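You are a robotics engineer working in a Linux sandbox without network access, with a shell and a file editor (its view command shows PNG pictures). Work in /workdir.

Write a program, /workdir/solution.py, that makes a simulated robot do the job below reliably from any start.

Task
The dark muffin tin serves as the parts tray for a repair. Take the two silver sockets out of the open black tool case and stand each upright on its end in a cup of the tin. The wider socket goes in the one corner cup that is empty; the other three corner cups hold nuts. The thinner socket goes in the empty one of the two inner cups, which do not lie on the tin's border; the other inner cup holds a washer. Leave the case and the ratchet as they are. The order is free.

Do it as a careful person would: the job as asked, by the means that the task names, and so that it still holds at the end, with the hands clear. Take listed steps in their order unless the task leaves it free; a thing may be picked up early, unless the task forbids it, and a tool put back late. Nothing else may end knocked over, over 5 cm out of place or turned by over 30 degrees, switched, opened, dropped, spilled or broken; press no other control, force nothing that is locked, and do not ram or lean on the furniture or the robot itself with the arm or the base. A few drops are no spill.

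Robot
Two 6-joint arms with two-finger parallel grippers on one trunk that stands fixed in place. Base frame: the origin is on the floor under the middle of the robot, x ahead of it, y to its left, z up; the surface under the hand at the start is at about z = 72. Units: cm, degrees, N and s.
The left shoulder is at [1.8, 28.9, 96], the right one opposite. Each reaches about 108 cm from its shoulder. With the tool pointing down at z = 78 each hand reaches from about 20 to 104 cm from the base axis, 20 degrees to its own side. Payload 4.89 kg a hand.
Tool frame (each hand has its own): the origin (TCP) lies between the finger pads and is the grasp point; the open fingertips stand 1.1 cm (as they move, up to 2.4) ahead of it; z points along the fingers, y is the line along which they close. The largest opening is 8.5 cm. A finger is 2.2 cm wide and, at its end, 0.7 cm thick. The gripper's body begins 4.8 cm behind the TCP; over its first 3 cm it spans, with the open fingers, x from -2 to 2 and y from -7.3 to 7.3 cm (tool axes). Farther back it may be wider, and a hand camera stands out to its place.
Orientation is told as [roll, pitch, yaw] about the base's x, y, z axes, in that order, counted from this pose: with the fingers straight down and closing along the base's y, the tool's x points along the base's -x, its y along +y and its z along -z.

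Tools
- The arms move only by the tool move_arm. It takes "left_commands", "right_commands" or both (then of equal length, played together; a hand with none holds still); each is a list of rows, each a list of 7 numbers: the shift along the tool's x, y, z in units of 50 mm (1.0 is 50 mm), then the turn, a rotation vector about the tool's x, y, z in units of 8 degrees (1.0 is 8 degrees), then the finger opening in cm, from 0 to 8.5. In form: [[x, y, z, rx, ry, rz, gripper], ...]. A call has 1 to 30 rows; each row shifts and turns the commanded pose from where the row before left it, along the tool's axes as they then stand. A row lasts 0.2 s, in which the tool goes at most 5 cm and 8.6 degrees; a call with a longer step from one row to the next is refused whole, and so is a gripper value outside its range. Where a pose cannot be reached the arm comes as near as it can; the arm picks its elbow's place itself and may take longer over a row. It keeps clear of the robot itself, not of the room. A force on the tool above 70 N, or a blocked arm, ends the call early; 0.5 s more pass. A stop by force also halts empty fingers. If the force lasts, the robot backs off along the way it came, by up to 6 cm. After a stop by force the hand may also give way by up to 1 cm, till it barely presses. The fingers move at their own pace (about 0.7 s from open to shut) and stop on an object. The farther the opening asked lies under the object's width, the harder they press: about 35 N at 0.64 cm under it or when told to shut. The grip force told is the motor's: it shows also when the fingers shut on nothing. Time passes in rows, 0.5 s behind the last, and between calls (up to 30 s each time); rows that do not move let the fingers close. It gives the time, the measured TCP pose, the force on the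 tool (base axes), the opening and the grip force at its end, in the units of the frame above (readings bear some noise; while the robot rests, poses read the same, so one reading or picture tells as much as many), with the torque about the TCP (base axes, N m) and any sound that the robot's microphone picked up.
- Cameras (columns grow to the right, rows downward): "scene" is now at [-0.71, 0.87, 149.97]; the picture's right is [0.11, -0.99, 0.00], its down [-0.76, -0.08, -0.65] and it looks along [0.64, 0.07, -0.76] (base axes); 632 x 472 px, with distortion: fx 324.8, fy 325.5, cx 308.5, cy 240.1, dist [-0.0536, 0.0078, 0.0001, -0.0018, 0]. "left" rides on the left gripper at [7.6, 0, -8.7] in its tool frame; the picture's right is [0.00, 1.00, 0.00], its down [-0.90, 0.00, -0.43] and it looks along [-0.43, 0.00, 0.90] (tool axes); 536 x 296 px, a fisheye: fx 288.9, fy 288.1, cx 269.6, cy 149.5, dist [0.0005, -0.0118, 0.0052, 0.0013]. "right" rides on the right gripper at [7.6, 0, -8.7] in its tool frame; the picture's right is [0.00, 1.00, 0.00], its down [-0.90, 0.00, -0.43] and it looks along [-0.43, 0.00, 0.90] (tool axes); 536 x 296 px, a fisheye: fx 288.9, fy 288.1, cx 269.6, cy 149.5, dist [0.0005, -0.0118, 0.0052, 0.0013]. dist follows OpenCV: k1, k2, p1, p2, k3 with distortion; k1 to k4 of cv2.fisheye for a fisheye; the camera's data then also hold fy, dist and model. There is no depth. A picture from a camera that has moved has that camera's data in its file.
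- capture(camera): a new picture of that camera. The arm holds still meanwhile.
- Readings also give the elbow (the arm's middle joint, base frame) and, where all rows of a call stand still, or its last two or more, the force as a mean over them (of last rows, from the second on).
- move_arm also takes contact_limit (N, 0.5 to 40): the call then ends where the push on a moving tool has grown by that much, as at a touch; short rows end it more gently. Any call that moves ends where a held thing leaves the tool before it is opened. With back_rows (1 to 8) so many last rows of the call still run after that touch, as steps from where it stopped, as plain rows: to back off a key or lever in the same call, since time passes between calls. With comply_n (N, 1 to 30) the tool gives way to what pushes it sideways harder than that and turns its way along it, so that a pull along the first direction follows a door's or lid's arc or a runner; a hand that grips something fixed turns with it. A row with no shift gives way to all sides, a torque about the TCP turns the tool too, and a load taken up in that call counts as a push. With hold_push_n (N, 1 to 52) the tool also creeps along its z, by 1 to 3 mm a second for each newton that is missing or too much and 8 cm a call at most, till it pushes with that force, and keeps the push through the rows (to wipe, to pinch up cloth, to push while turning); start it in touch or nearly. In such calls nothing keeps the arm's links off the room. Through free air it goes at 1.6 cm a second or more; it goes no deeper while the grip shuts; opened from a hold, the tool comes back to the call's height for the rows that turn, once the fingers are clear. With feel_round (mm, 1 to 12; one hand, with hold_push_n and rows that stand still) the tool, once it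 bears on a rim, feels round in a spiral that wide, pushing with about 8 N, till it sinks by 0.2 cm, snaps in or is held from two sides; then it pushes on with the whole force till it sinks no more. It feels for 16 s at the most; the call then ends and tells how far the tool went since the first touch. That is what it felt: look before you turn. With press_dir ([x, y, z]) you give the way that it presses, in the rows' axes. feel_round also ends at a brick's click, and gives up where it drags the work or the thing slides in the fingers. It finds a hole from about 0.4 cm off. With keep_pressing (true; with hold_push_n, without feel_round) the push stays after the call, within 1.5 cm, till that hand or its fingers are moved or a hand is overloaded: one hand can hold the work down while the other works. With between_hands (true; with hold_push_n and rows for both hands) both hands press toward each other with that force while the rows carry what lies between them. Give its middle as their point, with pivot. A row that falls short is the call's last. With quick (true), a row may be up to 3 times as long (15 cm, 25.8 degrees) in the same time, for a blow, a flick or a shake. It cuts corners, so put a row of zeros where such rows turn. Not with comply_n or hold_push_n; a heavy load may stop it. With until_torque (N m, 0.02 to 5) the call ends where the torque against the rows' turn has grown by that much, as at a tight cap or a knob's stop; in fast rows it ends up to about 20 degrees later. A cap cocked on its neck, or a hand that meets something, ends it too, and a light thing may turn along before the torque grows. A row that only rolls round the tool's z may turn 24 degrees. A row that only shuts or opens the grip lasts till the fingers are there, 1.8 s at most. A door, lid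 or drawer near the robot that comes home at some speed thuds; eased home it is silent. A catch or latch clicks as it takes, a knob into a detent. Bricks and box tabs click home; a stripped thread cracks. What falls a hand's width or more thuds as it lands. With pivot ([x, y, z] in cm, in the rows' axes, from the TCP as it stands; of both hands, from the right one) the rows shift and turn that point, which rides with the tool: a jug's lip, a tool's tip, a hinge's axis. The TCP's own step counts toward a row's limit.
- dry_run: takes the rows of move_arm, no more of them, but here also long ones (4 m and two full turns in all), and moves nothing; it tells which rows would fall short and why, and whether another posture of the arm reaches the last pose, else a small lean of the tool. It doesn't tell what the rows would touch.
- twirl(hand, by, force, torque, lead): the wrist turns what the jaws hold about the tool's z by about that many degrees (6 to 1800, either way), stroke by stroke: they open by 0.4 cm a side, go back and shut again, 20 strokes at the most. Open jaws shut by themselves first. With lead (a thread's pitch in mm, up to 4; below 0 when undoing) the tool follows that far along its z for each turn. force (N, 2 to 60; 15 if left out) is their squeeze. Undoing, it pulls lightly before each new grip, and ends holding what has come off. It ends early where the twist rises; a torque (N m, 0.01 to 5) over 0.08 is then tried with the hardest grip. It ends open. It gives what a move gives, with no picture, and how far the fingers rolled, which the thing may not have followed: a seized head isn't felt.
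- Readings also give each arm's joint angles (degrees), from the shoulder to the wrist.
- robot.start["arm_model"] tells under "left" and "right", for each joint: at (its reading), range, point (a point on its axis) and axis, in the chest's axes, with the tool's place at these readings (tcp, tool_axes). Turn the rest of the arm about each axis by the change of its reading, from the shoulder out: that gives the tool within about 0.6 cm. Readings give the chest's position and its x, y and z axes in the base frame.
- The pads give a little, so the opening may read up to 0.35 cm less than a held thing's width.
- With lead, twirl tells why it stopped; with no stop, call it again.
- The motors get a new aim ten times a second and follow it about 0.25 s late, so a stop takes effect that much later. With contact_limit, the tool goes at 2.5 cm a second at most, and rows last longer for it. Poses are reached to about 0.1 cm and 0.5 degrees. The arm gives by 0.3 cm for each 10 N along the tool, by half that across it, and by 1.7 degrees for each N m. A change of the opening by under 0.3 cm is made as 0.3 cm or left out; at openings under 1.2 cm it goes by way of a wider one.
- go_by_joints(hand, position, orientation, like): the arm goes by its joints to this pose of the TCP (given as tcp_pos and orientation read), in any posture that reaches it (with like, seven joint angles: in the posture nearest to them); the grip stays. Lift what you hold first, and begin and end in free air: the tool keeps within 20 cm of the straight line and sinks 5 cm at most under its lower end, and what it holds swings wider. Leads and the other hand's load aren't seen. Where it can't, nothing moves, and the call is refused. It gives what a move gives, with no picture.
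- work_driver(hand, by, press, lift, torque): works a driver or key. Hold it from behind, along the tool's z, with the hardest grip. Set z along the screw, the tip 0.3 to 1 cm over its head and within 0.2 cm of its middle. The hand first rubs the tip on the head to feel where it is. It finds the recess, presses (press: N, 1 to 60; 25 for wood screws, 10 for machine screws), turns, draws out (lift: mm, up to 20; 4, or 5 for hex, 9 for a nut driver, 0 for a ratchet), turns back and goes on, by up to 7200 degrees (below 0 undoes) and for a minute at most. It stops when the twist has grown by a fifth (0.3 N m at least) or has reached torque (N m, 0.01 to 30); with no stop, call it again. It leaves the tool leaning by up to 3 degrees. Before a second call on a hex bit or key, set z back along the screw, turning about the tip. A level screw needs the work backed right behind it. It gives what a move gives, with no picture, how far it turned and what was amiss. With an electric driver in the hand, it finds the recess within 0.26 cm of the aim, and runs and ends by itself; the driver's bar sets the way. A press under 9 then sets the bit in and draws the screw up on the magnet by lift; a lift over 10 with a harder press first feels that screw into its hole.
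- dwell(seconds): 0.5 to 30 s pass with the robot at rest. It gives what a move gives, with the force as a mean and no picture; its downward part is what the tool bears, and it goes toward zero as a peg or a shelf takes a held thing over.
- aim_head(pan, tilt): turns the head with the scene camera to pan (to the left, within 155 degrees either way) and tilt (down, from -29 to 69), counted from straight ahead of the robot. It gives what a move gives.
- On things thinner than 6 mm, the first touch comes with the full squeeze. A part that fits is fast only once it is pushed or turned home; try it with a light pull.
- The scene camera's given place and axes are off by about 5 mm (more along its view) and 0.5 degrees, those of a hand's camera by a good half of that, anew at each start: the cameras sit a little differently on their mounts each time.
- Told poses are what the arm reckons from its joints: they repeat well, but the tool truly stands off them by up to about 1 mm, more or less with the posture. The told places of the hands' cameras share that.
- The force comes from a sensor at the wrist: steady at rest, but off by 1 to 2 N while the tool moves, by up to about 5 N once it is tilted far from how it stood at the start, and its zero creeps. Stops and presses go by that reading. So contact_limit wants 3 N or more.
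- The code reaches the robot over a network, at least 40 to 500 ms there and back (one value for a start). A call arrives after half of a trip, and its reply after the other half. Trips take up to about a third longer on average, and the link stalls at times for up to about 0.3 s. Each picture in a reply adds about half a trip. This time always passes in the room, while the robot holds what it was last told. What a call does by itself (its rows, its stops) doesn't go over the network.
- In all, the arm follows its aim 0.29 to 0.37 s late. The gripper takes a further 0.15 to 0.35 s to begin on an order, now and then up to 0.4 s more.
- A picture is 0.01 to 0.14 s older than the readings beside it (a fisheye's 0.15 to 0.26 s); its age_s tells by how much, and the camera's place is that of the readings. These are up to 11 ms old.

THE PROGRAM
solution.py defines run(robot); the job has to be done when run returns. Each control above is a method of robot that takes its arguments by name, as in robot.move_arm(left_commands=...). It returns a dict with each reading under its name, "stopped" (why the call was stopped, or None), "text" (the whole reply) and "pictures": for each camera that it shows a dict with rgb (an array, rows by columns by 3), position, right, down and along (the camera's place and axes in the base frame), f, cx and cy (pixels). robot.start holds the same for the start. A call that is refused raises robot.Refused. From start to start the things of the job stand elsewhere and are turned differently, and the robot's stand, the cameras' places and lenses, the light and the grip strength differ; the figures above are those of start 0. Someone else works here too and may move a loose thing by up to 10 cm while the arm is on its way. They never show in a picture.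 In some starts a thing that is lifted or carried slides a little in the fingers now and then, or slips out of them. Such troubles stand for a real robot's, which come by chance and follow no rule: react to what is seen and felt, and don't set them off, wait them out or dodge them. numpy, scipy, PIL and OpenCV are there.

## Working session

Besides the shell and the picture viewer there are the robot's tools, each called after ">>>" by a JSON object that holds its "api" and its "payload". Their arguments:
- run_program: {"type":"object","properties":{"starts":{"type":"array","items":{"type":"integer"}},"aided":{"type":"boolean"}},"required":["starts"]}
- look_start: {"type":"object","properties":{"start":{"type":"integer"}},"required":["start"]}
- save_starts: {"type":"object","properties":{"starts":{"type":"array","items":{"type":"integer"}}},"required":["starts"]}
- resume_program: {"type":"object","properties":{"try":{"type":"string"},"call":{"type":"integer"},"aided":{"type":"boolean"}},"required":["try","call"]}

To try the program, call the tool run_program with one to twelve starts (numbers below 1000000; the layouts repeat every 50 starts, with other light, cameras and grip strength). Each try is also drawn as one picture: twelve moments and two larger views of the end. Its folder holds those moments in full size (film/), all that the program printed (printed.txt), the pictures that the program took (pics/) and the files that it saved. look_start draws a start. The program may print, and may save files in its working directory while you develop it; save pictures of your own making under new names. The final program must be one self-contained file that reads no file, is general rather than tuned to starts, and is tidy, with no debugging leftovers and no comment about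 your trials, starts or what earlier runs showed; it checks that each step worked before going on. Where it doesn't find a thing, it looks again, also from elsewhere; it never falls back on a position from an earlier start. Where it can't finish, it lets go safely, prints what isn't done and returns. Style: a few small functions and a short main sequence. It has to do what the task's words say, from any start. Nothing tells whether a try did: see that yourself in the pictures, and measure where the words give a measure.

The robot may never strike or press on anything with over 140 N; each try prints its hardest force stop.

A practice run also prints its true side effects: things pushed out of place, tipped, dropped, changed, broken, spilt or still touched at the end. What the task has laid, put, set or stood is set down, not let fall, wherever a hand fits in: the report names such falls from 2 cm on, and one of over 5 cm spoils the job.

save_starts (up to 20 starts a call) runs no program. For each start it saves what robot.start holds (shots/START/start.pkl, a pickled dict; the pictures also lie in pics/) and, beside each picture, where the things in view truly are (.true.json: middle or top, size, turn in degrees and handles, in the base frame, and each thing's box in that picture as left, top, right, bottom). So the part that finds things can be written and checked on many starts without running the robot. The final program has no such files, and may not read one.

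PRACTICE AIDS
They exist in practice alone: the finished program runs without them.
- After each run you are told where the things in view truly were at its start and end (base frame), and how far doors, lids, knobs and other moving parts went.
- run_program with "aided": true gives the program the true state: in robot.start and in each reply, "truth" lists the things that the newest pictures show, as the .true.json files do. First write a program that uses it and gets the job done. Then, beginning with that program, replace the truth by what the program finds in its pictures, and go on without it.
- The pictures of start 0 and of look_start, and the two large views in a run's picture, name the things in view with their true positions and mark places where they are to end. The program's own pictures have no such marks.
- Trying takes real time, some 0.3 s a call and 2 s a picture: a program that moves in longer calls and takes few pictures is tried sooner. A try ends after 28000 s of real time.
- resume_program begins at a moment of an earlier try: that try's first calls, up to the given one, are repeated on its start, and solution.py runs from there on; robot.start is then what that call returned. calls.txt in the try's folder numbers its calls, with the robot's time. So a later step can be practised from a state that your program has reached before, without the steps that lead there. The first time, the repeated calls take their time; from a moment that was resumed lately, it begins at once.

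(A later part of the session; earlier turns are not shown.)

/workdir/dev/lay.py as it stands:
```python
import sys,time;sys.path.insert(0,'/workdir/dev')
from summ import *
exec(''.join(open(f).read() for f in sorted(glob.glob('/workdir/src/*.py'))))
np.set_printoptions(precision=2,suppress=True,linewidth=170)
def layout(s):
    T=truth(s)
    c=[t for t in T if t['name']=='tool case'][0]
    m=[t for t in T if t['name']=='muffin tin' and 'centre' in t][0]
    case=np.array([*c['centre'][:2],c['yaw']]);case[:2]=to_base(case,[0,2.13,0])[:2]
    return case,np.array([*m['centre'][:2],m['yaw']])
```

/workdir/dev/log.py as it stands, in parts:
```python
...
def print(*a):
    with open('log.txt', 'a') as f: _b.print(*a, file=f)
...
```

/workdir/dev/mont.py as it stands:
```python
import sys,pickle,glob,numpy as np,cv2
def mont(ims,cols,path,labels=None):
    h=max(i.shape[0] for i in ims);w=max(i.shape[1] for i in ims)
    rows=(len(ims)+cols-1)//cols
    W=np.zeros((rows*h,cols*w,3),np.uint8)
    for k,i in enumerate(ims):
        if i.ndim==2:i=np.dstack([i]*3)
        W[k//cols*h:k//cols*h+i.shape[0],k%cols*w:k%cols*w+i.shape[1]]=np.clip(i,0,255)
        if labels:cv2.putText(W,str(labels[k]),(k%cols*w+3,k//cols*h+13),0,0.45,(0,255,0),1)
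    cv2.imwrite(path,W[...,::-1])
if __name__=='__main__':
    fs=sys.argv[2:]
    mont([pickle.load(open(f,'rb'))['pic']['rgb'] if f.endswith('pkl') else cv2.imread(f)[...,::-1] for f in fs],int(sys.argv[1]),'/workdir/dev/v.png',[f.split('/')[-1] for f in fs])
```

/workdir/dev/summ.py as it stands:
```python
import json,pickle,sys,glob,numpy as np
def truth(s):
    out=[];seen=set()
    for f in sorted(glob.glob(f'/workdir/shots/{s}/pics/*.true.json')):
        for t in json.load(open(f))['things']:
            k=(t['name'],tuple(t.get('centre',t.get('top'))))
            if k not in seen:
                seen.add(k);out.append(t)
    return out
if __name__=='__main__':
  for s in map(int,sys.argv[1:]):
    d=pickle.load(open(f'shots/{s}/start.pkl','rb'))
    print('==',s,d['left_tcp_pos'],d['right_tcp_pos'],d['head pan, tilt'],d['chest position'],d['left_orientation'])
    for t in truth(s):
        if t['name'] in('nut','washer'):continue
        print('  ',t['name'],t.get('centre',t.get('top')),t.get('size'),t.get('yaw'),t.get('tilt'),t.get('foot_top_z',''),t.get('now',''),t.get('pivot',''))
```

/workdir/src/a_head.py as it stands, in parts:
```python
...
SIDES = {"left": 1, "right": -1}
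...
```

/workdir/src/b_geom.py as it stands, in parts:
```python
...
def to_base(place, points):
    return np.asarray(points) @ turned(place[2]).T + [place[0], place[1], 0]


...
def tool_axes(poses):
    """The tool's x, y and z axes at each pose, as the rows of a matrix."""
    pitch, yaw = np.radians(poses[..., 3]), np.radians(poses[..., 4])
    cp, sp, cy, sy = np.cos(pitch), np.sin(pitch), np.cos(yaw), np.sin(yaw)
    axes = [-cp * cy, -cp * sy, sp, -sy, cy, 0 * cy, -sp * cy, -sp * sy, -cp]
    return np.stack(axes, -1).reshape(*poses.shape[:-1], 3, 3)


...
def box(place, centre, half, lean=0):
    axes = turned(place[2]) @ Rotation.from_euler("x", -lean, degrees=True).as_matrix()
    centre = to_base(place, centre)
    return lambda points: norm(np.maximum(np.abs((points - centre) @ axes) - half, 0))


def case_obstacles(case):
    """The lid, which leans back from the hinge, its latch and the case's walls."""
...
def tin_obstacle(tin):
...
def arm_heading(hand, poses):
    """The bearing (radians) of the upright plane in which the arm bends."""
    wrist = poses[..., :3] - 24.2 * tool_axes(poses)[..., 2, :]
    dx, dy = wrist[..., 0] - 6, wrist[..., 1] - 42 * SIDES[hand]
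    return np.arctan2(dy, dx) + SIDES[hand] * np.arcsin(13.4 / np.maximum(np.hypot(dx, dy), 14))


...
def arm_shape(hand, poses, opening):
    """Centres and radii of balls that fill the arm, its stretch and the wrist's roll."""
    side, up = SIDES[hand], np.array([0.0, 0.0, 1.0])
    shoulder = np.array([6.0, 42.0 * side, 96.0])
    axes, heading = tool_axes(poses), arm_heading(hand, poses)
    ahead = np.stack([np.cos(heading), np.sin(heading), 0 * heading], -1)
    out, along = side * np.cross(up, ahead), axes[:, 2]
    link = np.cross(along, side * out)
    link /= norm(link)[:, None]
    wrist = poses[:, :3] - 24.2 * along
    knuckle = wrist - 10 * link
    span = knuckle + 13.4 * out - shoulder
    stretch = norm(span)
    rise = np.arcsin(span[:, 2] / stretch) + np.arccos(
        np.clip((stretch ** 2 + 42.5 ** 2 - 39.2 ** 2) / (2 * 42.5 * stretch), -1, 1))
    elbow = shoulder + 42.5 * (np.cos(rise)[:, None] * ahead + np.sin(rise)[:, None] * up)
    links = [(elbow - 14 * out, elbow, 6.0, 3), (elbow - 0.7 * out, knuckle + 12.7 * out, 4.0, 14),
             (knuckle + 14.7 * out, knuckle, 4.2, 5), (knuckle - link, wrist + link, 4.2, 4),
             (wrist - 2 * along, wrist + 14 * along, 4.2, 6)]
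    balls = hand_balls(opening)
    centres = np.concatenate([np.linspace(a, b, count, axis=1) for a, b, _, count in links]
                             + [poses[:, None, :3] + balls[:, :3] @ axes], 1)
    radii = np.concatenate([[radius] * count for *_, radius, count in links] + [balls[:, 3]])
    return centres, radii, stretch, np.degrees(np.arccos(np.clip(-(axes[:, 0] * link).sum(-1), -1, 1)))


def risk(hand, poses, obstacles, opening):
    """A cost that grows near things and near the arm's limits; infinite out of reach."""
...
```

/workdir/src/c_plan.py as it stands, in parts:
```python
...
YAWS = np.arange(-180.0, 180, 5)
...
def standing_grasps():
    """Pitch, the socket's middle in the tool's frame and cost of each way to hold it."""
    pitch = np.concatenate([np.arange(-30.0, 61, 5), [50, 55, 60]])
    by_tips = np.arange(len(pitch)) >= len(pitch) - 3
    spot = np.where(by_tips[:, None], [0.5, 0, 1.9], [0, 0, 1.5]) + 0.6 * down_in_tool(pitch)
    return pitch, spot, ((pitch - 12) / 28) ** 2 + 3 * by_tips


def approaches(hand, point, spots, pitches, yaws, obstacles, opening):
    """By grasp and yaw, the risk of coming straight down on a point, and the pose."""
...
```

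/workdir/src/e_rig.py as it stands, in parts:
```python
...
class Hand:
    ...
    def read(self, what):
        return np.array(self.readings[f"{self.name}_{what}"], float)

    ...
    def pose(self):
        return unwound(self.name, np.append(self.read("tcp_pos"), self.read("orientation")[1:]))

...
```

```bash
cd /workdir && cat > dev/t1.py <<'E'
exec(open('dev/lay.py').read())
import re
# for every logged pose: least distance of the forearm axis from the true lid, and its direction
for f in sorted(glob.glob('runs/00[456]*/log.txt')):
    s=int(f.split('start')[1].split('/')[0]);case,tin=layout(s)
    lid=[box(case,(0,15.3,88.3),(17.5,1.25,12),10),box(case,(11.5,17.6,101.2),(3,.6,1.2),10)]
    seen=set()
    for l in open(f):
        m=re.match(r'\s+([\d.]+) ([lr]) \d+ \[(.*?)\] \[(.*?)\]',l)
        if not m: continue
        hand='left' if m[2]=='l' else 'right'
        p=np.array([[*eval(m[3]),*eval(m[4])[1:]]])
        c,r,st,roll=arm_shape(hand,p,2)
        ax=np.linspace(c[0,3],c[0,16],80)
        d=np.min([o(ax) for o in lid],0);i=d.argmin()
        if d[i]<9:
            fn=lambda q:min(o(q) for o in lid)
            g=-np.array([fn(ax[i]+e*.01)-fn(ax[i]) for e in np.eye(3)])/.01
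            h=arm_heading(hand,p)[0];out=SIDES[hand]*np.array([-np.sin(h),np.cos(h),0])
            print(f[5:-8],m[1],hand,p[0],'d %.2f at %.2f out %.2f z %.2f'%(d[i],i/79,g@out,g[2]),'LEANT' if 'leant' in l else '')
E
python3 dev/t1.py
```

```text
005_start0 102.7 left [ 79.46 -24.8   82.03  24.8  159.9 ] d 8.60 at 1.00 out -0.40 z -0.17 
005_start0 104.6 left [ 79.43 -24.78  79.17  25.   160.1 ] d 8.14 at 1.00 out -0.39 z -0.17 
005_start0 107.0 left [ 79.44 -24.81  76.26  25.4  160.1 ] d 7.67 at 1.00 out -0.37 z -0.17 
005_start0 109.1 left [ 79.4  -24.79  75.73  25.   160.1 ] d 7.55 at 1.00 out -0.38 z -0.17 
005_start0 110.5 left [ 79.4  -24.78  75.73  25.   160.1 ] d 7.56 at 1.00 out -0.38 z -0.17 
005_start0 112.6 left [ 79.36 -24.8   82.13  24.8  159.9 ] d 8.66 at 1.00 out -0.39 z -0.17 
005_start24 22.3 right [ 61.34   5.82  82.65  20.1  165.3 ] d 8.73 at 1.00 out 0.26 z -0.32 
005_start24 26.3 right [ 61.31   5.67  76.11  20.1  164.8 ] d 8.33 at 1.00 out 0.31 z -0.00 
005_start24 27.8 right [ 61.31   5.66  76.11  20.1  164.8 ] d 8.34 at 1.00 out 0.31 z -0.00 
005_start24 29.4 right [ 61.27   5.66  82.61  19.7  165.2 ] d 8.79 at 1.00 out 0.24 z -0.32 
005_start24 91.8 right [ 60.46   7.26  76.19 -14.8    9.8 ] d 8.20 at 1.00 out 0.27 z 0.00 
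005_start24 93.2 right [ 60.46   7.26  76.2  -14.8    9.8 ] d 8.20 at 1.00 out 0.27 z 0.00 
005_start24 95.1 right [ 60.37   7.37  82.6  -14.8   10.  ] d 8.99 at 1.00 out 0.20 z -0.40 
005_start28 20.9 left [ 100.37    8.03   82.04   50.   -150.  ] d 7.37 at 0.73 out 0.98 z -0.17 
005_start28 24.9 left [ 100.34    8.2    75.58   50.   -149.5 ] d 6.27 at 0.73 out 0.98 z -0.17 LEANT
005_start28 26.4 left [ 100.34    8.19   75.58   50.   -149.5 ] d 6.27 at 0.73 out 0.98 z -0.17 
005_start28 28.4 left [ 100.41    8.11   82.01   49.8  -150.3 ] d 7.23 at 0.73 out 0.98 z -0.17 
005_start4 21.6 left [ 67.09  29.96  76.14  25.1  -34.9 ] d 8.80 at 0.81 out -0.48 z -0.68 
005_start4 22.9 left [ 67.09  29.96  76.14  25.1  -34.9 ] d 8.80 at 0.81 out -0.48 z -0.68 
005_start4 58.3 right [ 69.86  17.03  76.16  15.1  -25.  ] d 8.75 at 0.68 out -0.92 z -0.38 
005_start4 59.6 right [ 69.87  17.02  76.17  15.1  -25.  ] d 8.76 at 0.68 out -0.92 z -0.38 
006_start0 107.2 left [ 79.19 -24.84  82.13  25.4  159.6 ] d 8.83 at 1.00 out -0.36 z -0.17 
006_start0 109.1 left [ 79.4  -24.83  79.16  24.9  159.7 ] d 8.14 at 1.00 out -0.39 z -0.17 
006_start0 111.5 left [ 79.41 -24.93  76.28  24.9  160.2 ] d 7.48 at 1.00 out -0.37 z -0.17 
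006_start0 113.5 left [ 79.4  -24.91  75.74  25.1  160.3 ] d 7.43 at 1.00 out -0.37 z -0.17 
006_start0 114.9 left [ 79.4  -24.91  75.74  25.1  160.3 ] d 7.43 at 1.00 out -0.37 z -0.17 
006_start0 117.1 left [ 79.38 -24.85  82.11  25.2  159.7 ] d 8.69 at 1.00 out -0.38 z -0.17 
006_start23 21.3 left [83.86 28.08 76.11 25.1  24.8 ] d 6.71 at 0.81 out -0.80 z -0.59 
006_start23 23.5 left [83.86 28.08 76.12 25.1  24.8 ] d 6.71 at 0.81 out -0.80 z -0.59 
006_start27 40.3 left [ 66.2  -11.83  79.23  20.2  159.8 ] d 8.67 at 1.00 out 0.06 z -0.11 
006_start27 42.7 left [ 66.2  -11.8   76.29  19.9  160.  ] d 8.29 at 1.00 out 0.10 z -0.10 
006_start27 44.9 left [ 66.27 -11.84  75.69  19.8  160.4 ] d 8.11 at 1.00 out 0.12 z -0.10 
006_start27 46.8 left [ 66.26 -11.83  75.69  19.8  160.4 ] d 8.13 at 1.00 out 0.12 z -0.10 
006_start27 49.0 left [ 66.25 -11.8   82.18  19.9  159.9 ] d 8.90 at 1.00 out 0.01 z -0.14 
006_start27 85.3 left [  74.52  -20.38   82.12   25.1  -145.1 ] d 7.53 at 0.82 out 0.87 z -0.49 
006_start27 87.3 left [  74.48  -20.36   79.22   24.8  -144.9 ] d 6.61 at 0.82 out 0.98 z -0.18 LEANT
006_start27 89.7 left [  74.47  -20.32   76.18   25.2  -144.8 ] d 6.73 at 0.81 out 0.99 z 0.12 LEANT
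006_start27 91.8 left [  74.51  -20.45   75.69   25.1  -145.1 ] d 6.79 at 0.80 out 0.99 z 0.11 
006_start27 93.3 left [  74.5   -20.43   75.7    25.1  -145.1 ] d 6.79 at 0.80 out 0.99 z 0.11 
006_start27 95.5 left [  74.53  -20.3    82.16   24.8  -145.4 ] d 7.45 at 0.82 out 0.86 z -0.51 
006_start28 21.0 left [ 100.3     8.04   82.06   50.2  -150.1 ] d 7.40 at 0.73 out 0.98 z -0.17 
006_start9 22.8 left [ 71.22  30.84  76.12  25.2  -30.3 ] d 7.33 at 0.80 out -0.33 z -0.80 
006_start9 25.1 left [ 71.22  30.84  76.14  25.2  -29.8 ] d 7.38 at 0.80 out -0.33 z -0.80 
006_start9 35.3 left [ 70.6    7.56  76.67  25.1  -40.2 ] d 8.07 at 0.65 out -0.09 z -0.93 
006_start9 37.4 left [ 70.61   7.58  76.13  25.1  -40.2 ] d 7.69 at 0.65 out -0.10 z -0.92 
006_start9 39.5 left [ 70.6    7.58  76.14  24.7  -40.  ] d 7.71 at 0.66 out -0.10 z -0.90 
```

```bash
cd /workdir && python3 - <<'E'
s=open('src/b_geom.py').read()
s=s.replace("(elbow - 0.7 * out, knuckle + 12.7 * out, 4.0, 14)","(elbow, knuckle + 14.2 * out, 5.6, 14)")
open('src/b_geom.py','w').write(s)
E
cat dev/plantest.py; time python3 dev/plantest.py $(seq 0 39)
```

```text
from lay import *
for s in range(40):
    case,tin=layout(s)
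    obs=case_obstacles(case)+[tin_obstacle(tin),box(case,(0,-4,74.4),(10,1.7,1.6))]
    rests=to_base(case,at_height(list(product(np.linspace(-13.5,13.5,9),(-8,-4,0,4))),74.1))
    rests=rests[np.min([o(rests) for o in obs],0)>2.4]
    for name,sk,cup in(('wide',(13.1,6),(-12,-8.3)),('thin',(-5.9,6),(-4,0))):
        c=to_base(case,[*sk,74.1]);cup=to_base(tin,[*cup,73.7]);line=f'{s} {name}'
        for k in range(3):
            t0=time.time();p=plan_transfer(Socket(name,c,None),cup,rests,obs);t1=time.time()
            r=plan_route(p.hand,raised(p.pick,HOVER),raised(p.put,HOVER),obs,3)
            line+=f' | {p.hand} c{p.cost:.1f} p{p.pick[3]:.0f} y{p.pick[4]:.0f}>{p.put[4]:.0f} n{0 if r is None else len(r)} z{0 if r is None else r[:,2].max():.0f} ({t1-t0:.1f}s {time.time()-t1:.1f}s)'
            if p.target is cup:break
            c=p.target;line+=str(to_local(case,c)[:2])
        print(line)
0 wide | left c3.4 p-15 y-110>35 n2 z85 (0.2s 1.5s)
0 thin | left c4.4 p25 y-185>-205 n3 z85 (0.5s 0.6s)
1 wide | left c2.0 p20 y120>100 n1 z82 (0.1s 0.0s)
1 thin | left c1.9 p25 y120>120 n1 z82 (0.1s 0.0s)
2 wide | right c9.4 p45 y-140>-60 n1 z82 (0.5s 0.0s)[-10.12   4.  ] | right c0.9 p10 y-30>-30 n1 z82 (0.2s 0.0s)
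2 thin | right c0.7 p-5 y70>70 n1 z82 (0.1s 0.0s)
3 wide | right c1.7 p15 y125>125 n1 z82 (0.1s 0.0s)
3 thin | left c2.0 p25 y125>120 n1 z82 (0.1s 0.0s)
4 wide | left c7.5 p30 y-30>30 n1 z82 (0.5s 0.0s)[-0.  4.] | right c1.4 p15 y-30>-30 n2 z84 (0.1s 0.9s)
4 thin | right c1.4 p20 y-30>-30 n1 z82 (0.2s 0.0s)
5 wide | left c11.1 p30 y-25>60 n1 z82 (0.5s 0.0s)[0. 4.] | right c3.9 p25 y-55>-55 n2 z84 (0.1s 0.7s)
5 thin | right c1.6 p20 y-30>-30 n1 z82 (0.1s 0.0s)
6 wide | left c8.9 p40 y-140>-90 n1 z82 (0.6s 0.0s)[-10.13   4.  ] | right c1.1 p15 y-75>-75 n1 z82 (0.1s 0.0s)
6 thin | right c1.4 p-15 y45>45 n1 z82 (0.1s 0.0s)
7 wide | left c2.0 p-5 y-80>-75 n2 z83 (0.1s 0.8s)
7 thin | left c1.5 p20 y85>135 n4 z86 (0.1s 0.8s)
8 wide | right c4.5 p20 y-140>-125 n1 z82 (0.5s 0.0s)
8 thin | left c2.0 p25 y125>120 n1 z82 (0.1s 0.0s)
9 wide | right c7.8 p40 y-70>-80 n1 z82 (0.6s 0.0s)[-10.12   4.  ] | right c1.1 p15 y30>30 n1 z82 (0.2s 0.0s)
9 thin | right c1.2 p20 y-45>-45 n1 z82 (0.1s 0.0s)
10 wide | right c7.0 p40 y-125>-90 n1 z82 (0.6s 0.0s)[-6.75  4.  ] | right c0.9 p10 y-10>-10 n1 z82 (0.2s 0.0s)
10 thin | right c0.6 p-5 y100>100 n1 z82 (0.1s 0.0s)
11 wide | right c12.5 p50 y-135>-90 n1 z82 (0.6s 0.0s)[-6.75  4.  ] | right c1.0 p0 y75>75 n1 z82 (0.2s 0.0s)
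11 thin | right c0.7 p-5 y95>95 n1 z82 (0.1s 0.0s)
12 wide | left c4.4 p-20 y-140>-40 n2 z83 (0.8s 1.3s)
12 thin | left c9.7 p20 y35>-50 n1 z83 (0.7s 0.0s)[13.5 -8. ] | right c4.8 p25 y140>140 n2 z97 (0.8s 1.0s)
13 wide | right c2.6 p20 y185>150 n1 z82 (0.2s 0.0s)
13 thin | right c0.8 p-10 y50>50 n1 z82 (0.2s 0.0s)
14 wide | left c1.7 p15 y45>60 n2 z84 (0.2s 0.8s)
14 thin | left c1.3 p-15 y-40>-40 n2 z85 (0.2s 0.8s)
15 wide | left c9.0 p30 y-20>-180 n5 z109 (0.6s 1.2s)
15 thin | right c6.3 p30 y-55>-55 n1 z82 (0.6s 0.0s)
16 wide | right c9.9 p45 y-70>-80 n1 z82 (0.7s 0.0s)[-10.13   4.  ] | right c1.2 p15 y25>25 n2 z86 (0.2s 0.9s)
16 thin | right c1.3 p20 y-40>-40 n1 z82 (0.1s 0.0s)
17 wide | left c3.7 p25 y-180>-160 n1 z82 (0.1s 0.0s)
17 thin | left c0.7 p-5 y10>10 n1 z82 (0.2s 0.0s)
18 wide | left c8.0 p-25 y-145>-30 n3 z90 (0.8s 1.4s)
18 thin | left c10.2 p20 y40>-50 n1 z83 (0.8s 0.0s)[13.5 -8. ] | right c5.1 p25 y145>145 n3 z98 (0.8s 1.0s)
19 wide | right c8.9 p45 y-130>-40 n1 z82 (0.5s 0.0s)[-10.13   4.  ] | right c0.9 p10 y-5>-5 n1 z82 (0.2s 0.0s)
19 thin | right c0.6 p-5 y100>100 n1 z82 (0.1s 0.0s)
20 wide | left c1.7 p15 y115>100 n1 z82 (0.2s 0.0s)
20 thin | left c0.6 p-5 y-15>-15 n1 z82 (0.1s 0.0s)
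21 wide | left c2.6 p15 y50>-170 n5 z89 (0.1s 1.4s)
21 thin | left c6.2 p25 y75>50 n1 z83 (0.6s 0.0s)[13.5  4. ] | right c1.7 p15 y190>155 n3 z89 (0.1s 0.8s)
22 wide | right c1.5 p15 y110>110 n1 z82 (0.2s 0.0s)
22 thin | left c0.8 p-10 y-30>-30 n1 z82 (0.1s 0.0s)
23 wide | right c8.3 p45 y-105>-60 n1 z82 (0.5s 0.0s)[-3.38  4.  ] | right c0.9 p10 y-90>-90 n1 z82 (0.1s 0.0s)
23 thin | right c0.8 p15 y-90>-90 n1 z82 (0.1s 0.0s)
24 wide | right c6.0 p20 y170>-110 n4 z108 (0.7s 1.7s)
24 thin | left c8.0 p20 y55>50 n1 z83 (0.6s 0.0s)[13.5  4. ] | right c3.4 p-20 y15>20 n4 z89 (0.1s 1.0s)
25 wide | right c7.6 p40 y-135>-100 n1 z82 (0.6s 0.0s)[-6.75  4.  ] | right c0.9 p10 y-20>-20 n1 z82 (0.2s 0.0s)
25 thin | right c0.6 p-5 y95>95 n1 z82 (0.1s 0.0s)
26 wide | left c12.8 p20 y30>20 n1 z83 (0.6s 0.0s)[13.5  4. ] | right c8.4 p-20 y30>30 n3 z87 (0.7s 0.9s)
26 thin | left c10.0 p25 y50>-50 n1 z83 (0.6s 0.0s)[13.5 -8. ] | right c4.9 p25 y120>120 n2 z110 (0.6s 0.9s)
27 wide | left c3.5 p20 y45>135 n4 z89 (0.2s 1.0s)
27 thin | left c7.9 p25 y60>-40 n1 z83 (0.6s 0.0s)[13.5 -8. ] | right c2.9 p20 y150>140 n2 z97 (0.2s 0.9s)
28 wide | left c51.1 p55 y-150>-180 n2 z89 (0.5s 0.6s)[-3.37  4.  ] | right c1.4 p15 y-130>-130 n1 z82 (0.1s 0.0s)
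28 thin | right c1.1 p-10 y40>40 n1 z82 (0.1s 0.0s)
29 wide | left c3.8 p20 y45>-170 n5 z92 (0.1s 1.3s)
29 thin | left c7.1 p25 y100>-40 n1 z83 (0.5s 0.0s)[13.5 -8. ] | right c1.8 p10 y135>135 n2 z91 (0.2s 0.9s)
30 wide | left c6.7 p30 y-35>40 n1 z82 (0.6s 0.0s)[-6.75  4.  ] | right c1.7 p20 y-25>-25 n2 z85 (0.1s 0.7s)
30 thin | right c1.5 p20 y-20>-20 n2 z85 (0.1s 0.7s)
31 wide | right c5.0 p30 y-70>-70 n1 z82 (0.6s 0.0s)
31 thin | right c1.1 p20 y35>35 n1 z82 (0.1s 0.0s)
32 wide | left c11.2 p25 y40>30 n1 z83 (0.7s 0.0s)[13.5  4. ] | right c6.8 p20 y-140>-125 n5 z90 (0.6s 0.8s)
32 thin | left c7.8 p20 y40>-40 n1 z83 (0.7s 0.0s)[13.5 -8. ] | right c2.9 p20 y130>130 n2 z110 (0.2s 0.8s)
33 wide | left c1.8 p15 y135>100 n1 z82 (0.2s 0.0s)
33 thin | left c1.2 p20 y135>105 n1 z82 (0.1s 0.0s)
34 wide | right c1.7 p15 y120>120 n1 z82 (0.2s 0.0s)
34 thin | right c1.9 p25 y-130>-130 n1 z82 (0.1s 0.0s)
35 wide | right c1.5 p15 y125>125 n1 z82 (0.2s 0.0s)
35 thin | left c0.8 p-10 y-20>-20 n1 z82 (0.2s 0.0s)
36 wide | right c4.9 p30 y-135>-120 n1 z82 (0.7s 0.0s)
36 thin | right c0.6 p-5 y85>85 n1 z82 (0.1s 0.0s)
37 wide | left c6.7 p30 y-30>40 n1 z82 (0.7s 0.0s)[-6.75  4.  ] | right c1.4 p15 y-10>-15 n2 z85 (0.2s 1.0s)
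37 thin | right c1.4 p20 y-20>-20 n2 z87 (0.2s 0.8s)
38 wide | left c8.6 p-25 y-135>-20 n4 z89 (0.6s 1.3s)
38 thin | left c8.8 p25 y70>40 n1 z83 (0.7s 0.0s)[13.5  4. ] | right c4.3 p25 y190>145 n3 z89 (0.7s 0.9s)
39 wide | right c1.9 p20 y135>135 n1 z82 (0.1s 0.0s)
39 thin | right c1.9 p25 y-125>-125 n1 z82 (0.1s 0.0s)
real	1m8.283s
user	1m3.534s
sys	0m4.761s
```

```bash
cd /workdir && cat > dev/t1.py <<'E'
exec(open('dev/lay.py').read())
for s in range(40):
    case,tin=layout(s);print(s,case,tin,to_base(case,[13.1,6,74.1]))
case,tin=layout(28)
obs=case_obstacles(case)+[tin_obstacle(tin),box(case,(0,-4,74.4),(10,1.7,1.6))]
c=to_base(case,[13.1,6,74.1])
pitch,spot,own=standing_grasps()
for hand in SIDES:
    cs,ps=approaches(hand,c,spot,pitch,YAWS,obs,3.9)
    raw=risk(hand,ps,obs,3.9)
    for i in np.argsort(raw.ravel())[:8]:
        g,y=np.unravel_index(i,raw.shape);p=ps[g,y]
        cc,r,st,roll=arm_shape(hand,p[None],3.9)
        gaps=np.array([o(cc[0])-r for o in obs]);m=gaps/(0.12+0.17*r);k=np.unravel_index(m.argmin(),m.shape)
        print(hand,p,'%.1f'%raw[g,y],st,roll,k,'%.2f'%gaps[k])
E
python3 dev/t1.py; python3 dev/mont.py 3 runs/006_start28/cap_00[0-4]* runs/006_start28/film/02*
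```

```text
0 [  81.93    9.34 -151.  ] [ 80. -29. -90.] [73.38 -2.26 74.1 ]
1 [ 89.41  14.5  -98.  ] [ 80. -29. -90.] [93.53  0.7  74.1 ]
2 [82.79  9.63  3.  ] [ 75. -29. -90.] [95.56 16.3  74.1 ]
3 [ 83.53   8.66 -91.  ] [ 80. -29. -90.] [89.3  -4.54 74.1 ]
4 [73.38 17.55 94.  ] [ 75. -29. -90.] [66.48 30.2  74.1 ]
5 [81.08 15.05 94.  ] [ 80. -24. -90.] [74.18 27.7  74.1 ]
6 [ 79.53  16.5  -20.  ] [ 75. -24. -90.] [93.89 17.66 74.1 ]
7 [  80.66   16.25 -133.  ] [ 80. -24. -90.] [76.11  2.57 74.1 ]
8 [ 92.52  10.51 -95.  ] [ 80. -29. -90.] [97.36 -3.06 74.1 ]
9 [75.18 17.62 84.  ] [ 80. -29. -90.] [70.58 31.28 74.1 ]
10 [75.1  16.17 22.  ] [ 75. -29. -90.] [85.   26.65 74.1 ]
11 [81.04 13.49 21.  ] [ 80. -29. -90.] [91.12 23.78 74.1 ]
12 [ 77.56  17.77 179.  ] [ 70. -24. -90.] [64.36 12.   74.1 ]
13 [ 70.49  18.77 -34.  ] [ 70. -24. -90.] [84.71 16.41 74.1 ]
14 [  88.43   12.9  -171.  ] [  60.8  -17.  -135. ] [76.43  4.92 74.1 ]
15 [86.58 13.35 94.  ] [ 80. -29. -90.] [79.68 26.   74.1 ]
16 [83.08  7.69 85.  ] [ 75. -34. -90.] [78.24 21.26 74.1 ]
17 [ 86.66  12.94 -51.  ] [  60.8  -17.  -135. ] [99.56  6.54 74.1 ]
18 [ 79.23  17.57 178.  ] [ 75. -24. -90.] [65.92 12.03 74.1 ]
19 [76.83 17.15 24.  ] [ 80. -24. -90.] [86.36 27.96 74.1 ]
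20 [  79.38   18.36 -102.  ] [ 70. -24. -90.] [82.53  4.3  74.1 ]
21 [  81.12   10.46 -163.  ] [ 75. -29. -90.] [70.35  0.9  74.1 ]
22 [  73.66   14.05 -105.  ] [ 70. -29. -90.] [76.06 -0.16 74.1 ]
23 [80.   13.78 53.  ] [ 80. -29. -90.] [83.09 27.85 74.1 ]
24 [  72.52   15.26 -163.  ] [101.8  -9.9 -45. ] [61.75  5.7  74.1 ]
25 [77.72 14.08 13.  ] [ 70. -29. -90.] [89.14 22.87 74.1 ]
26 [ 77.     7.89 172.  ] [ 75. -34. -90.] [63.2   3.77 74.1 ]
27 [  80.46   20.19 -173.  ] [ 75. -24. -90.] [68.19 12.63 74.1 ]
28 [ 87.94   5.78 -12.  ] [ 80. -34. -90.] [102.     8.93  74.1 ]
29 [  85.4     9.79 -172.  ] [ 80. -29. -90.] [73.26  2.03 74.1 ]
30 [ 76.73   7.08 104.  ] [ 75. -34. -90.] [67.74 18.34 74.1 ]
31 [77.02 11.14 78.  ] [ 75. -29. -90.] [73.87 25.2  74.1 ]
32 [  75.14   11.37 -179.  ] [ 80. -29. -90.] [62.14  5.14 74.1 ]
33 [ 79.2   14.63 -81.  ] [ 75. -29. -90.] [87.18  2.63 74.1 ]
34 [ 81.13   9.59 -93.  ] [ 75. -34. -90.] [86.43 -3.81 74.1 ]
35 [ 77.13   8.8  -90.  ] [ 70. -29. -90.] [83.13 -4.3  74.1 ]
36 [74.4  13.53  0.  ] [ 80. -24. -90.] [87.5  19.53 74.1 ]
37 [ 74.72  18.12 103.  ] [ 70. -24. -90.] [65.93 29.54 74.1 ]
38 [  83.43   24.1  -171.  ] [ 85. -19. -90.] [71.43 16.12 74.1 ]
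39 [ 84.4    5.33 -81.  ] [ 75. -34. -90.] [92.38 -6.67 74.1 ]
left [ 100.41    8.01   75.38   55.   -150.  ] 29.9 [81.51] [144.75] (np.int64(0), np.int64(13)) -0.71
left [ 100.47    8.04   75.54   50.   -150.  ] 35.8 [81.32] [142.29] (np.int64(0), np.int64(13)) -1.08
left [ 100.33    8.15   75.38   55.   -155.  ] 67.8 [80.39] [150.07] (np.int64(0), np.int64(13)) -1.73
left [ 100.39    8.18   75.54   50.   -155.  ] 84.8 [80.24] [147.74] (np.int64(0), np.int64(13)) -2.07
left [ 100.89    8.41   75.56   55.   -155.  ] 89.1 [80.74] [150.32] (np.int64(0), np.int64(13)) -2.05
left [ 100.29    8.13   75.22   60.   -155.  ] 91.8 [80.84] [152.89] (np.int64(0), np.int64(13)) -1.51
left [ 100.96    8.44   75.66   50.   -155.  ] 115.3 [80.61] [148.] (np.int64(0), np.int64(13)) -2.41
left [ 100.83    8.38   75.45   60.   -155.  ] 115.6 [81.16] [153.12] (np.int64(0), np.int64(13)) -1.83
right [102.75   8.93  76.   -30.   180.  ] inf [110.81] [163.69] (np.int64(0), np.int64(42)) -1.44
right [102.75   8.99  76.   -30.   185.  ] inf [111.29] [167.65] (np.int64(0), np.int64(42)) -1.65
right [102.74   9.06  76.   -30.   190.  ] inf [111.69] [171.57] (np.int64(0), np.int64(42)) -1.80
right [102.73   9.12  76.   -30.   195.  ] inf [111.98] [175.46] (np.int64(0), np.int64(42)) -1.80
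right [102.71   9.19  76.   -30.   200.  ] inf [112.17] [179.33] (np.int64(0), np.int64(42)) -1.80
right [ 102.68    9.25   76.    -30.   -155.  ] inf [112.26] [176.8] (np.int64(0), np.int64(42)) -1.80
right [ 102.65    9.3    76.    -30.   -150.  ] inf [112.25] [172.91] (np.int64(0), np.int64(42)) -1.80
right [ 102.62    9.36   76.    -30.   -145.  ] inf [112.14] [169.] (np.int64(0), np.int64(42)) -1.80
```

View /workdir/dev/v.png

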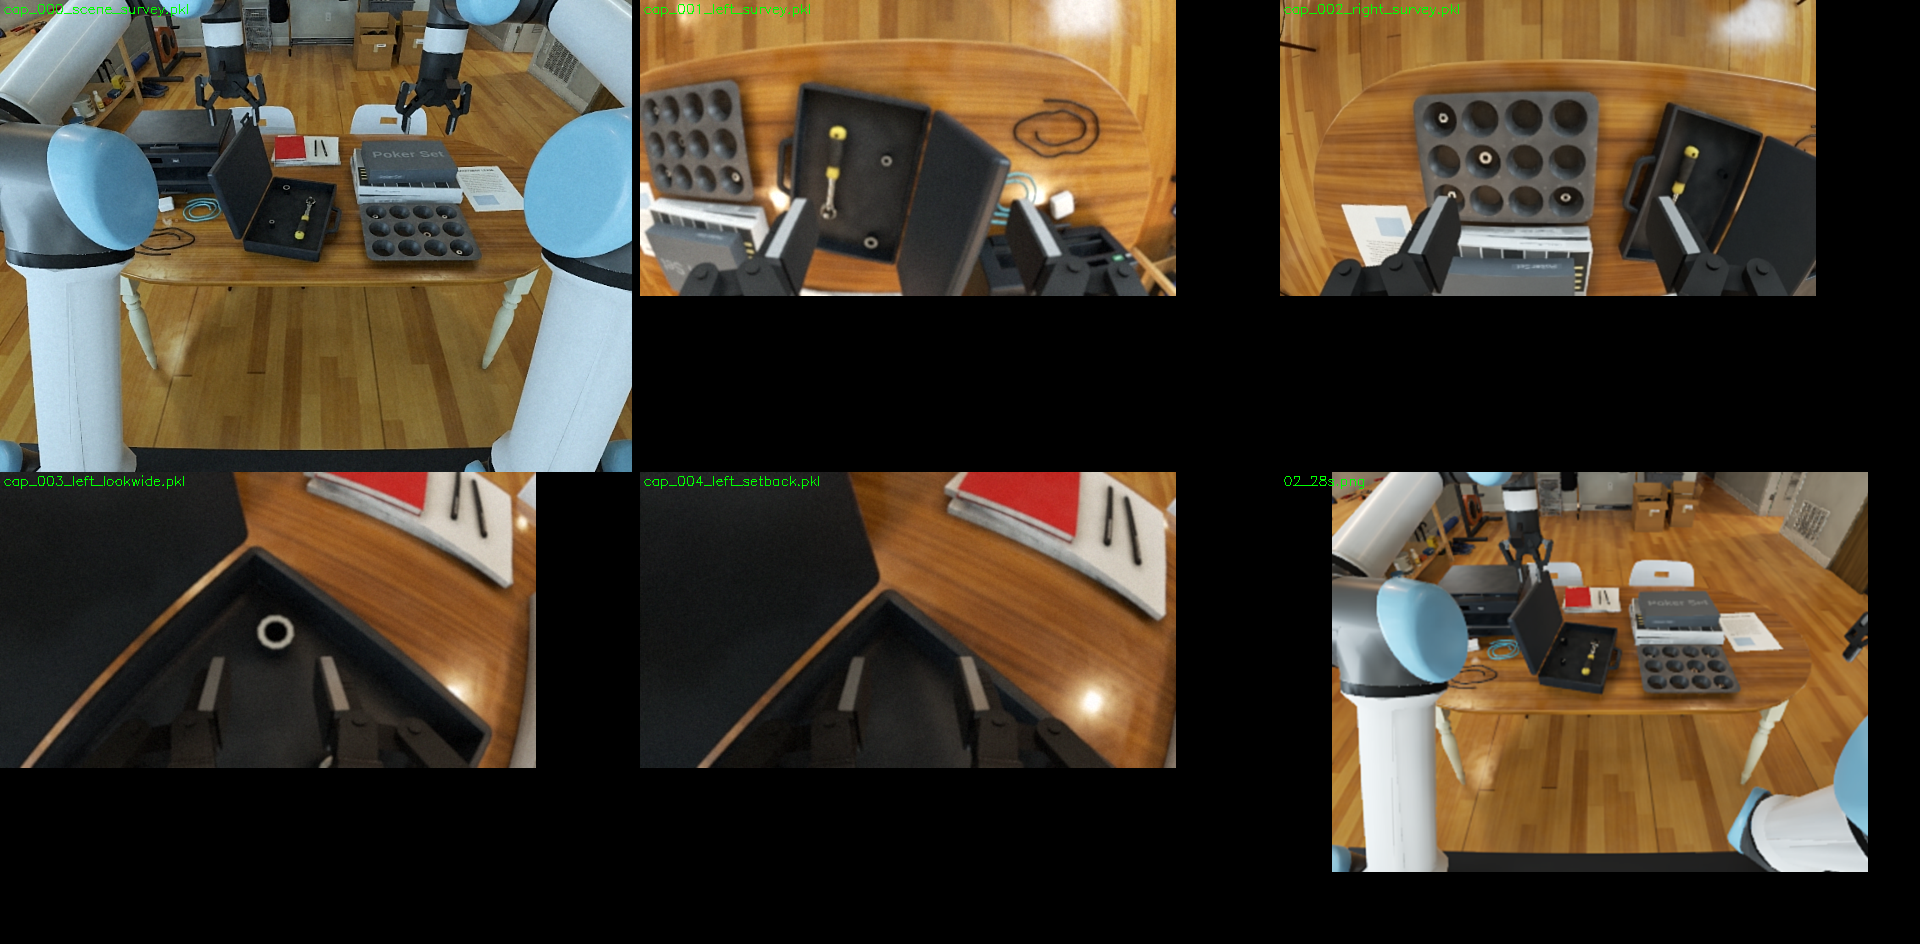

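```bash
cd /workdir && cat > dev/t1.py <<'E'
import sys;sys.path.insert(0,'dev')
from rect import *
ims=[]
for s,h in ((0,'left'),(7,'right'),(12,'left'),(21,'right')):
    d=pickle.load(open(f'shots/{s}/start.pkl','rb'));v=d['pictures'][h]
    if s==0: print({k:x for k,x in v.items() if k!='rgb'}, d[h+'_tcp_pos'],d[h+'_orientation'], list(d.keys()))
    im=cv2.resize((255*(v['rgb'][170:]/255)**.6).astype(np.uint8),None,fx=3,fy=3,interpolation=cv2.INTER_CUBIC)
    ims.append(im)
mont(ims,1,'dev/v.png')
E
python3 dev/t1.py
```

```text
{'position': array([ 47.12,  12.26, 107.72]), 'right': array([-5.e-04,  1.e+00, -4.e-04]), 'down': array([9.029e-01, 7.000e-04, 4.300e-01]), 'along': array([ 4.300e-01, -1.000e-04, -9.029e-01]), 'f': 288.9, 'cx': 269.6, 'cy': 149.5, 'fy': 288.1, 'dist': array([ 0.0005, -0.0118,  0.0052,  0.0013]), 'model': 'fisheye', 'age_s': 0.202} [54.71, 12.27, 99.01] [0.0, 0.0, 0.0] ['stopped', 'text', 't', 'left_tcp_pos', 'left_orientation', 'left_force', 'left_ft_torque', 'left_finger_gap', 'left_grip_force', 'left_joint angles', 'left_elbow', 'right_tcp_pos', 'right_orientation', 'right_force', 'right_ft_torque', 'right_finger_gap', 'right_grip_force', 'right_joint angles', 'right_elbow', 'chest position', 'chest axes', 'head pan, tilt', 'pictures', 'arm_model']
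```

View /workdir/dev/v.png

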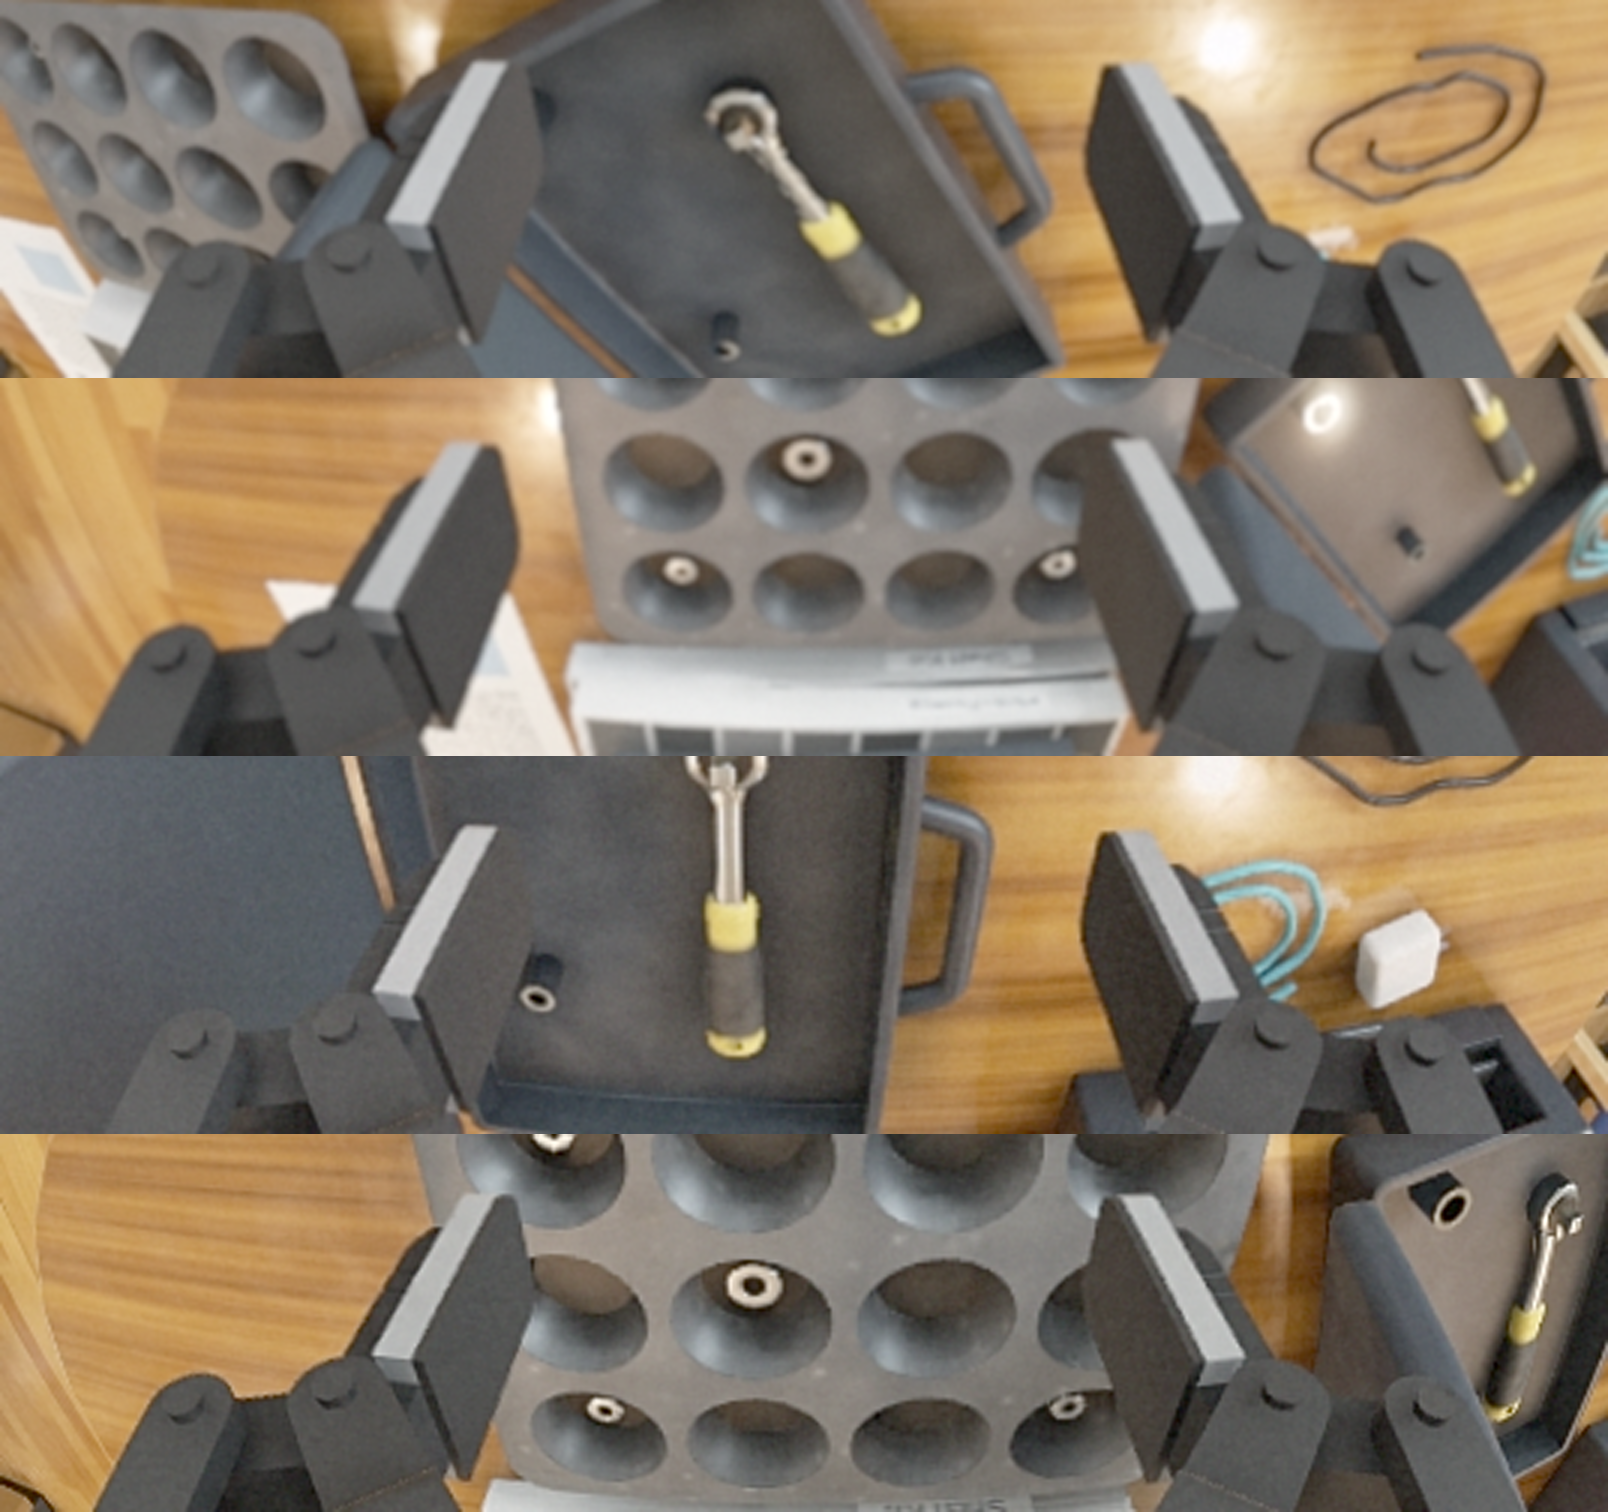

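```bash
cd /workdir && cat > src/d1_view.py <<'E'


# ---------------------------------------------------------------- pictures

class View:
    """A picture that can be read at points of the base frame."""

    def __init__(self, picture, shift=0, hidden=False):
        self.picture = picture
        self.position = np.array(picture["position"]) + shift
        self.axes = np.array([picture[axis] for axis in ("right", "down", "along")])
        red, green, blue = cv2.split(cv2.GaussianBlur(np.float32(picture["rgb"]), (0, 0), 0.6) + 8)
        layers = {"light": np.log((red + green + blue) / 3), "warmth": np.log(red / blue),
                  "yellow": np.log(green / blue) - 2 * np.maximum(np.log(red / green), 0)}
        self.layers = {name: np.where(hidden, np.float32("nan"), layer) for name, layer in layers.items()}

    def pixels(self, points):
        lens = self.picture
        x, y, z = np.moveaxis((points - self.position) @ self.axes.T, -1, 0)
        k, r = [*lens.get("dist", []), 0, 0, 0, 0, 0], np.hypot(x, y) + 1e-9
        if lens.get("model") == "fisheye":
            angle = np.arctan2(r, z)
            scale = angle * np.polyval([k[3], k[2], k[1], k[0], 1], angle ** 2) / r
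            u, v = x * scale, y * scale
        else:
            x, y, r = np.array([x, y, r]) / np.maximum(z, r / 2)
            scale = np.polyval([k[4], k[1], k[0], 1], r ** 2) + 2 * k[2] * y + 2 * k[3] * x
            u, v = x * scale + k[3] * r ** 2, y * scale + k[2] * r ** 2
        return lens["f"] * u + lens["cx"], lens.get("fy", lens["f"]) * v + lens["cy"]

    def at(self, points, layer="light"):
        """The layer's values at the points; NaN where they are not in the picture."""
        return ndimage.map_coordinates(self.layers[layer], self.pixels(points)[::-1], order=1, cval=np.nan)


def grid(*ranges):
    return np.stack(np.meshgrid(*ranges, indexing="ij"), -1) * 1.0


def climb(score, guess, spans, rounds=6, count=5):
    """The best-scoring values and their score, found on ever finer grids around a guess."""
    offsets = grid(*[np.linspace(-span, span, count) for span in spans]).reshape(-1, len(spans))
    for scale in 0.5 ** np.arange(rounds):
        trials = guess + scale * offsets
        scores = score(trials)
        guess = trials[scores.argmax()]
    return guess, scores.max()


def mount_error(picture, pose):
    """How far a hand's camera sits off its told place, from the pale edges of the open fingers."""
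    view, axes = View(picture), tool_axes(pose)
    along, across = np.linspace(-2.4, -0.4, 6), np.linspace(STRIP[0] + 0.15, STRIP[1] - 0.15, 6)
    edges = np.vstack([grid(1.1, STRIP[0], along)[0, 0], grid(1.1, STRIP[1], along)[0, 0], grid(1.1, across, STRIP[2])[0, :, 0]])
    inward = np.repeat([[0, 1, 0], [0, -1, 0], [0, 0, 1.5]], 6, 0)

    def contrast(shifts):
        def light(depth):
            points = np.vstack([(edges + depth * inward) * [1, side, 1] for side in (-1, 1)])
            return view.at(pose[:3] + (points - shifts[:, None]) @ axes)
        return sum(np.tanh((light(depth) - light(-depth)) / 0.8).mean(-1) for depth in (0.03, 0.12)) / 2

    return climb(contrast, np.zeros(3), [0.7] * 3, 4, 13)
E
cat > dev/t2.py <<'E'
exec(open('dev/lay.py').read())
STRIP=[4.37,5.0,-2.65]
if len(sys.argv)>1: STRIP=list(map(float,sys.argv[1:4]))
R=[]
for s in range(40):
    d=pickle.load(open(f'shots/{s}/start.pkl','rb'))
    for h in SIDES:
        t=time.time();e,sc=mount_error(d['pictures'][h],np.array([*d[h+'_tcp_pos'],*d[h+'_orientation'][1:]]))
        R.append([*e,sc,time.time()-t])
R=np.array(R);print(R[:12]);np.set_printoptions(precision=3);print(R.mean(0),R.std(0),R.min(0),R.max(0))
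E
python3 dev/t2.py
```

```text
[[ 0.23 -0.03 -0.47  0.71  0.3 ]
 [ 0.12  0.17 -0.04  0.73  0.42]
 [ 0.5   0.   -0.55  0.71  0.38]
 [-0.2   0.41  0.47  0.74  0.35]
 [-0.2  -0.06  0.63  0.73  0.34]
 [ 0.01 -0.18  0.2   0.75  0.33]
 [ 0.13  0.06  0.22  0.73  0.35]
 [ 0.09 -0.01 -0.18  0.74  0.35]
 [-0.26 -0.1   0.41  0.71  0.34]
 [ 0.38  0.16 -0.44  0.74  0.34]
 [ 0.48  0.44 -0.2   0.68  0.33]
 [ 0.07  0.2  -0.36  0.74  0.34]]
[ 0.066  0.033 -0.108  0.717  0.356] [0.22  0.18  0.345 0.017 0.083] [-0.525 -0.321 -0.875  0.663  0.214] [0.54  0.437 0.671 0.751 0.478]
```

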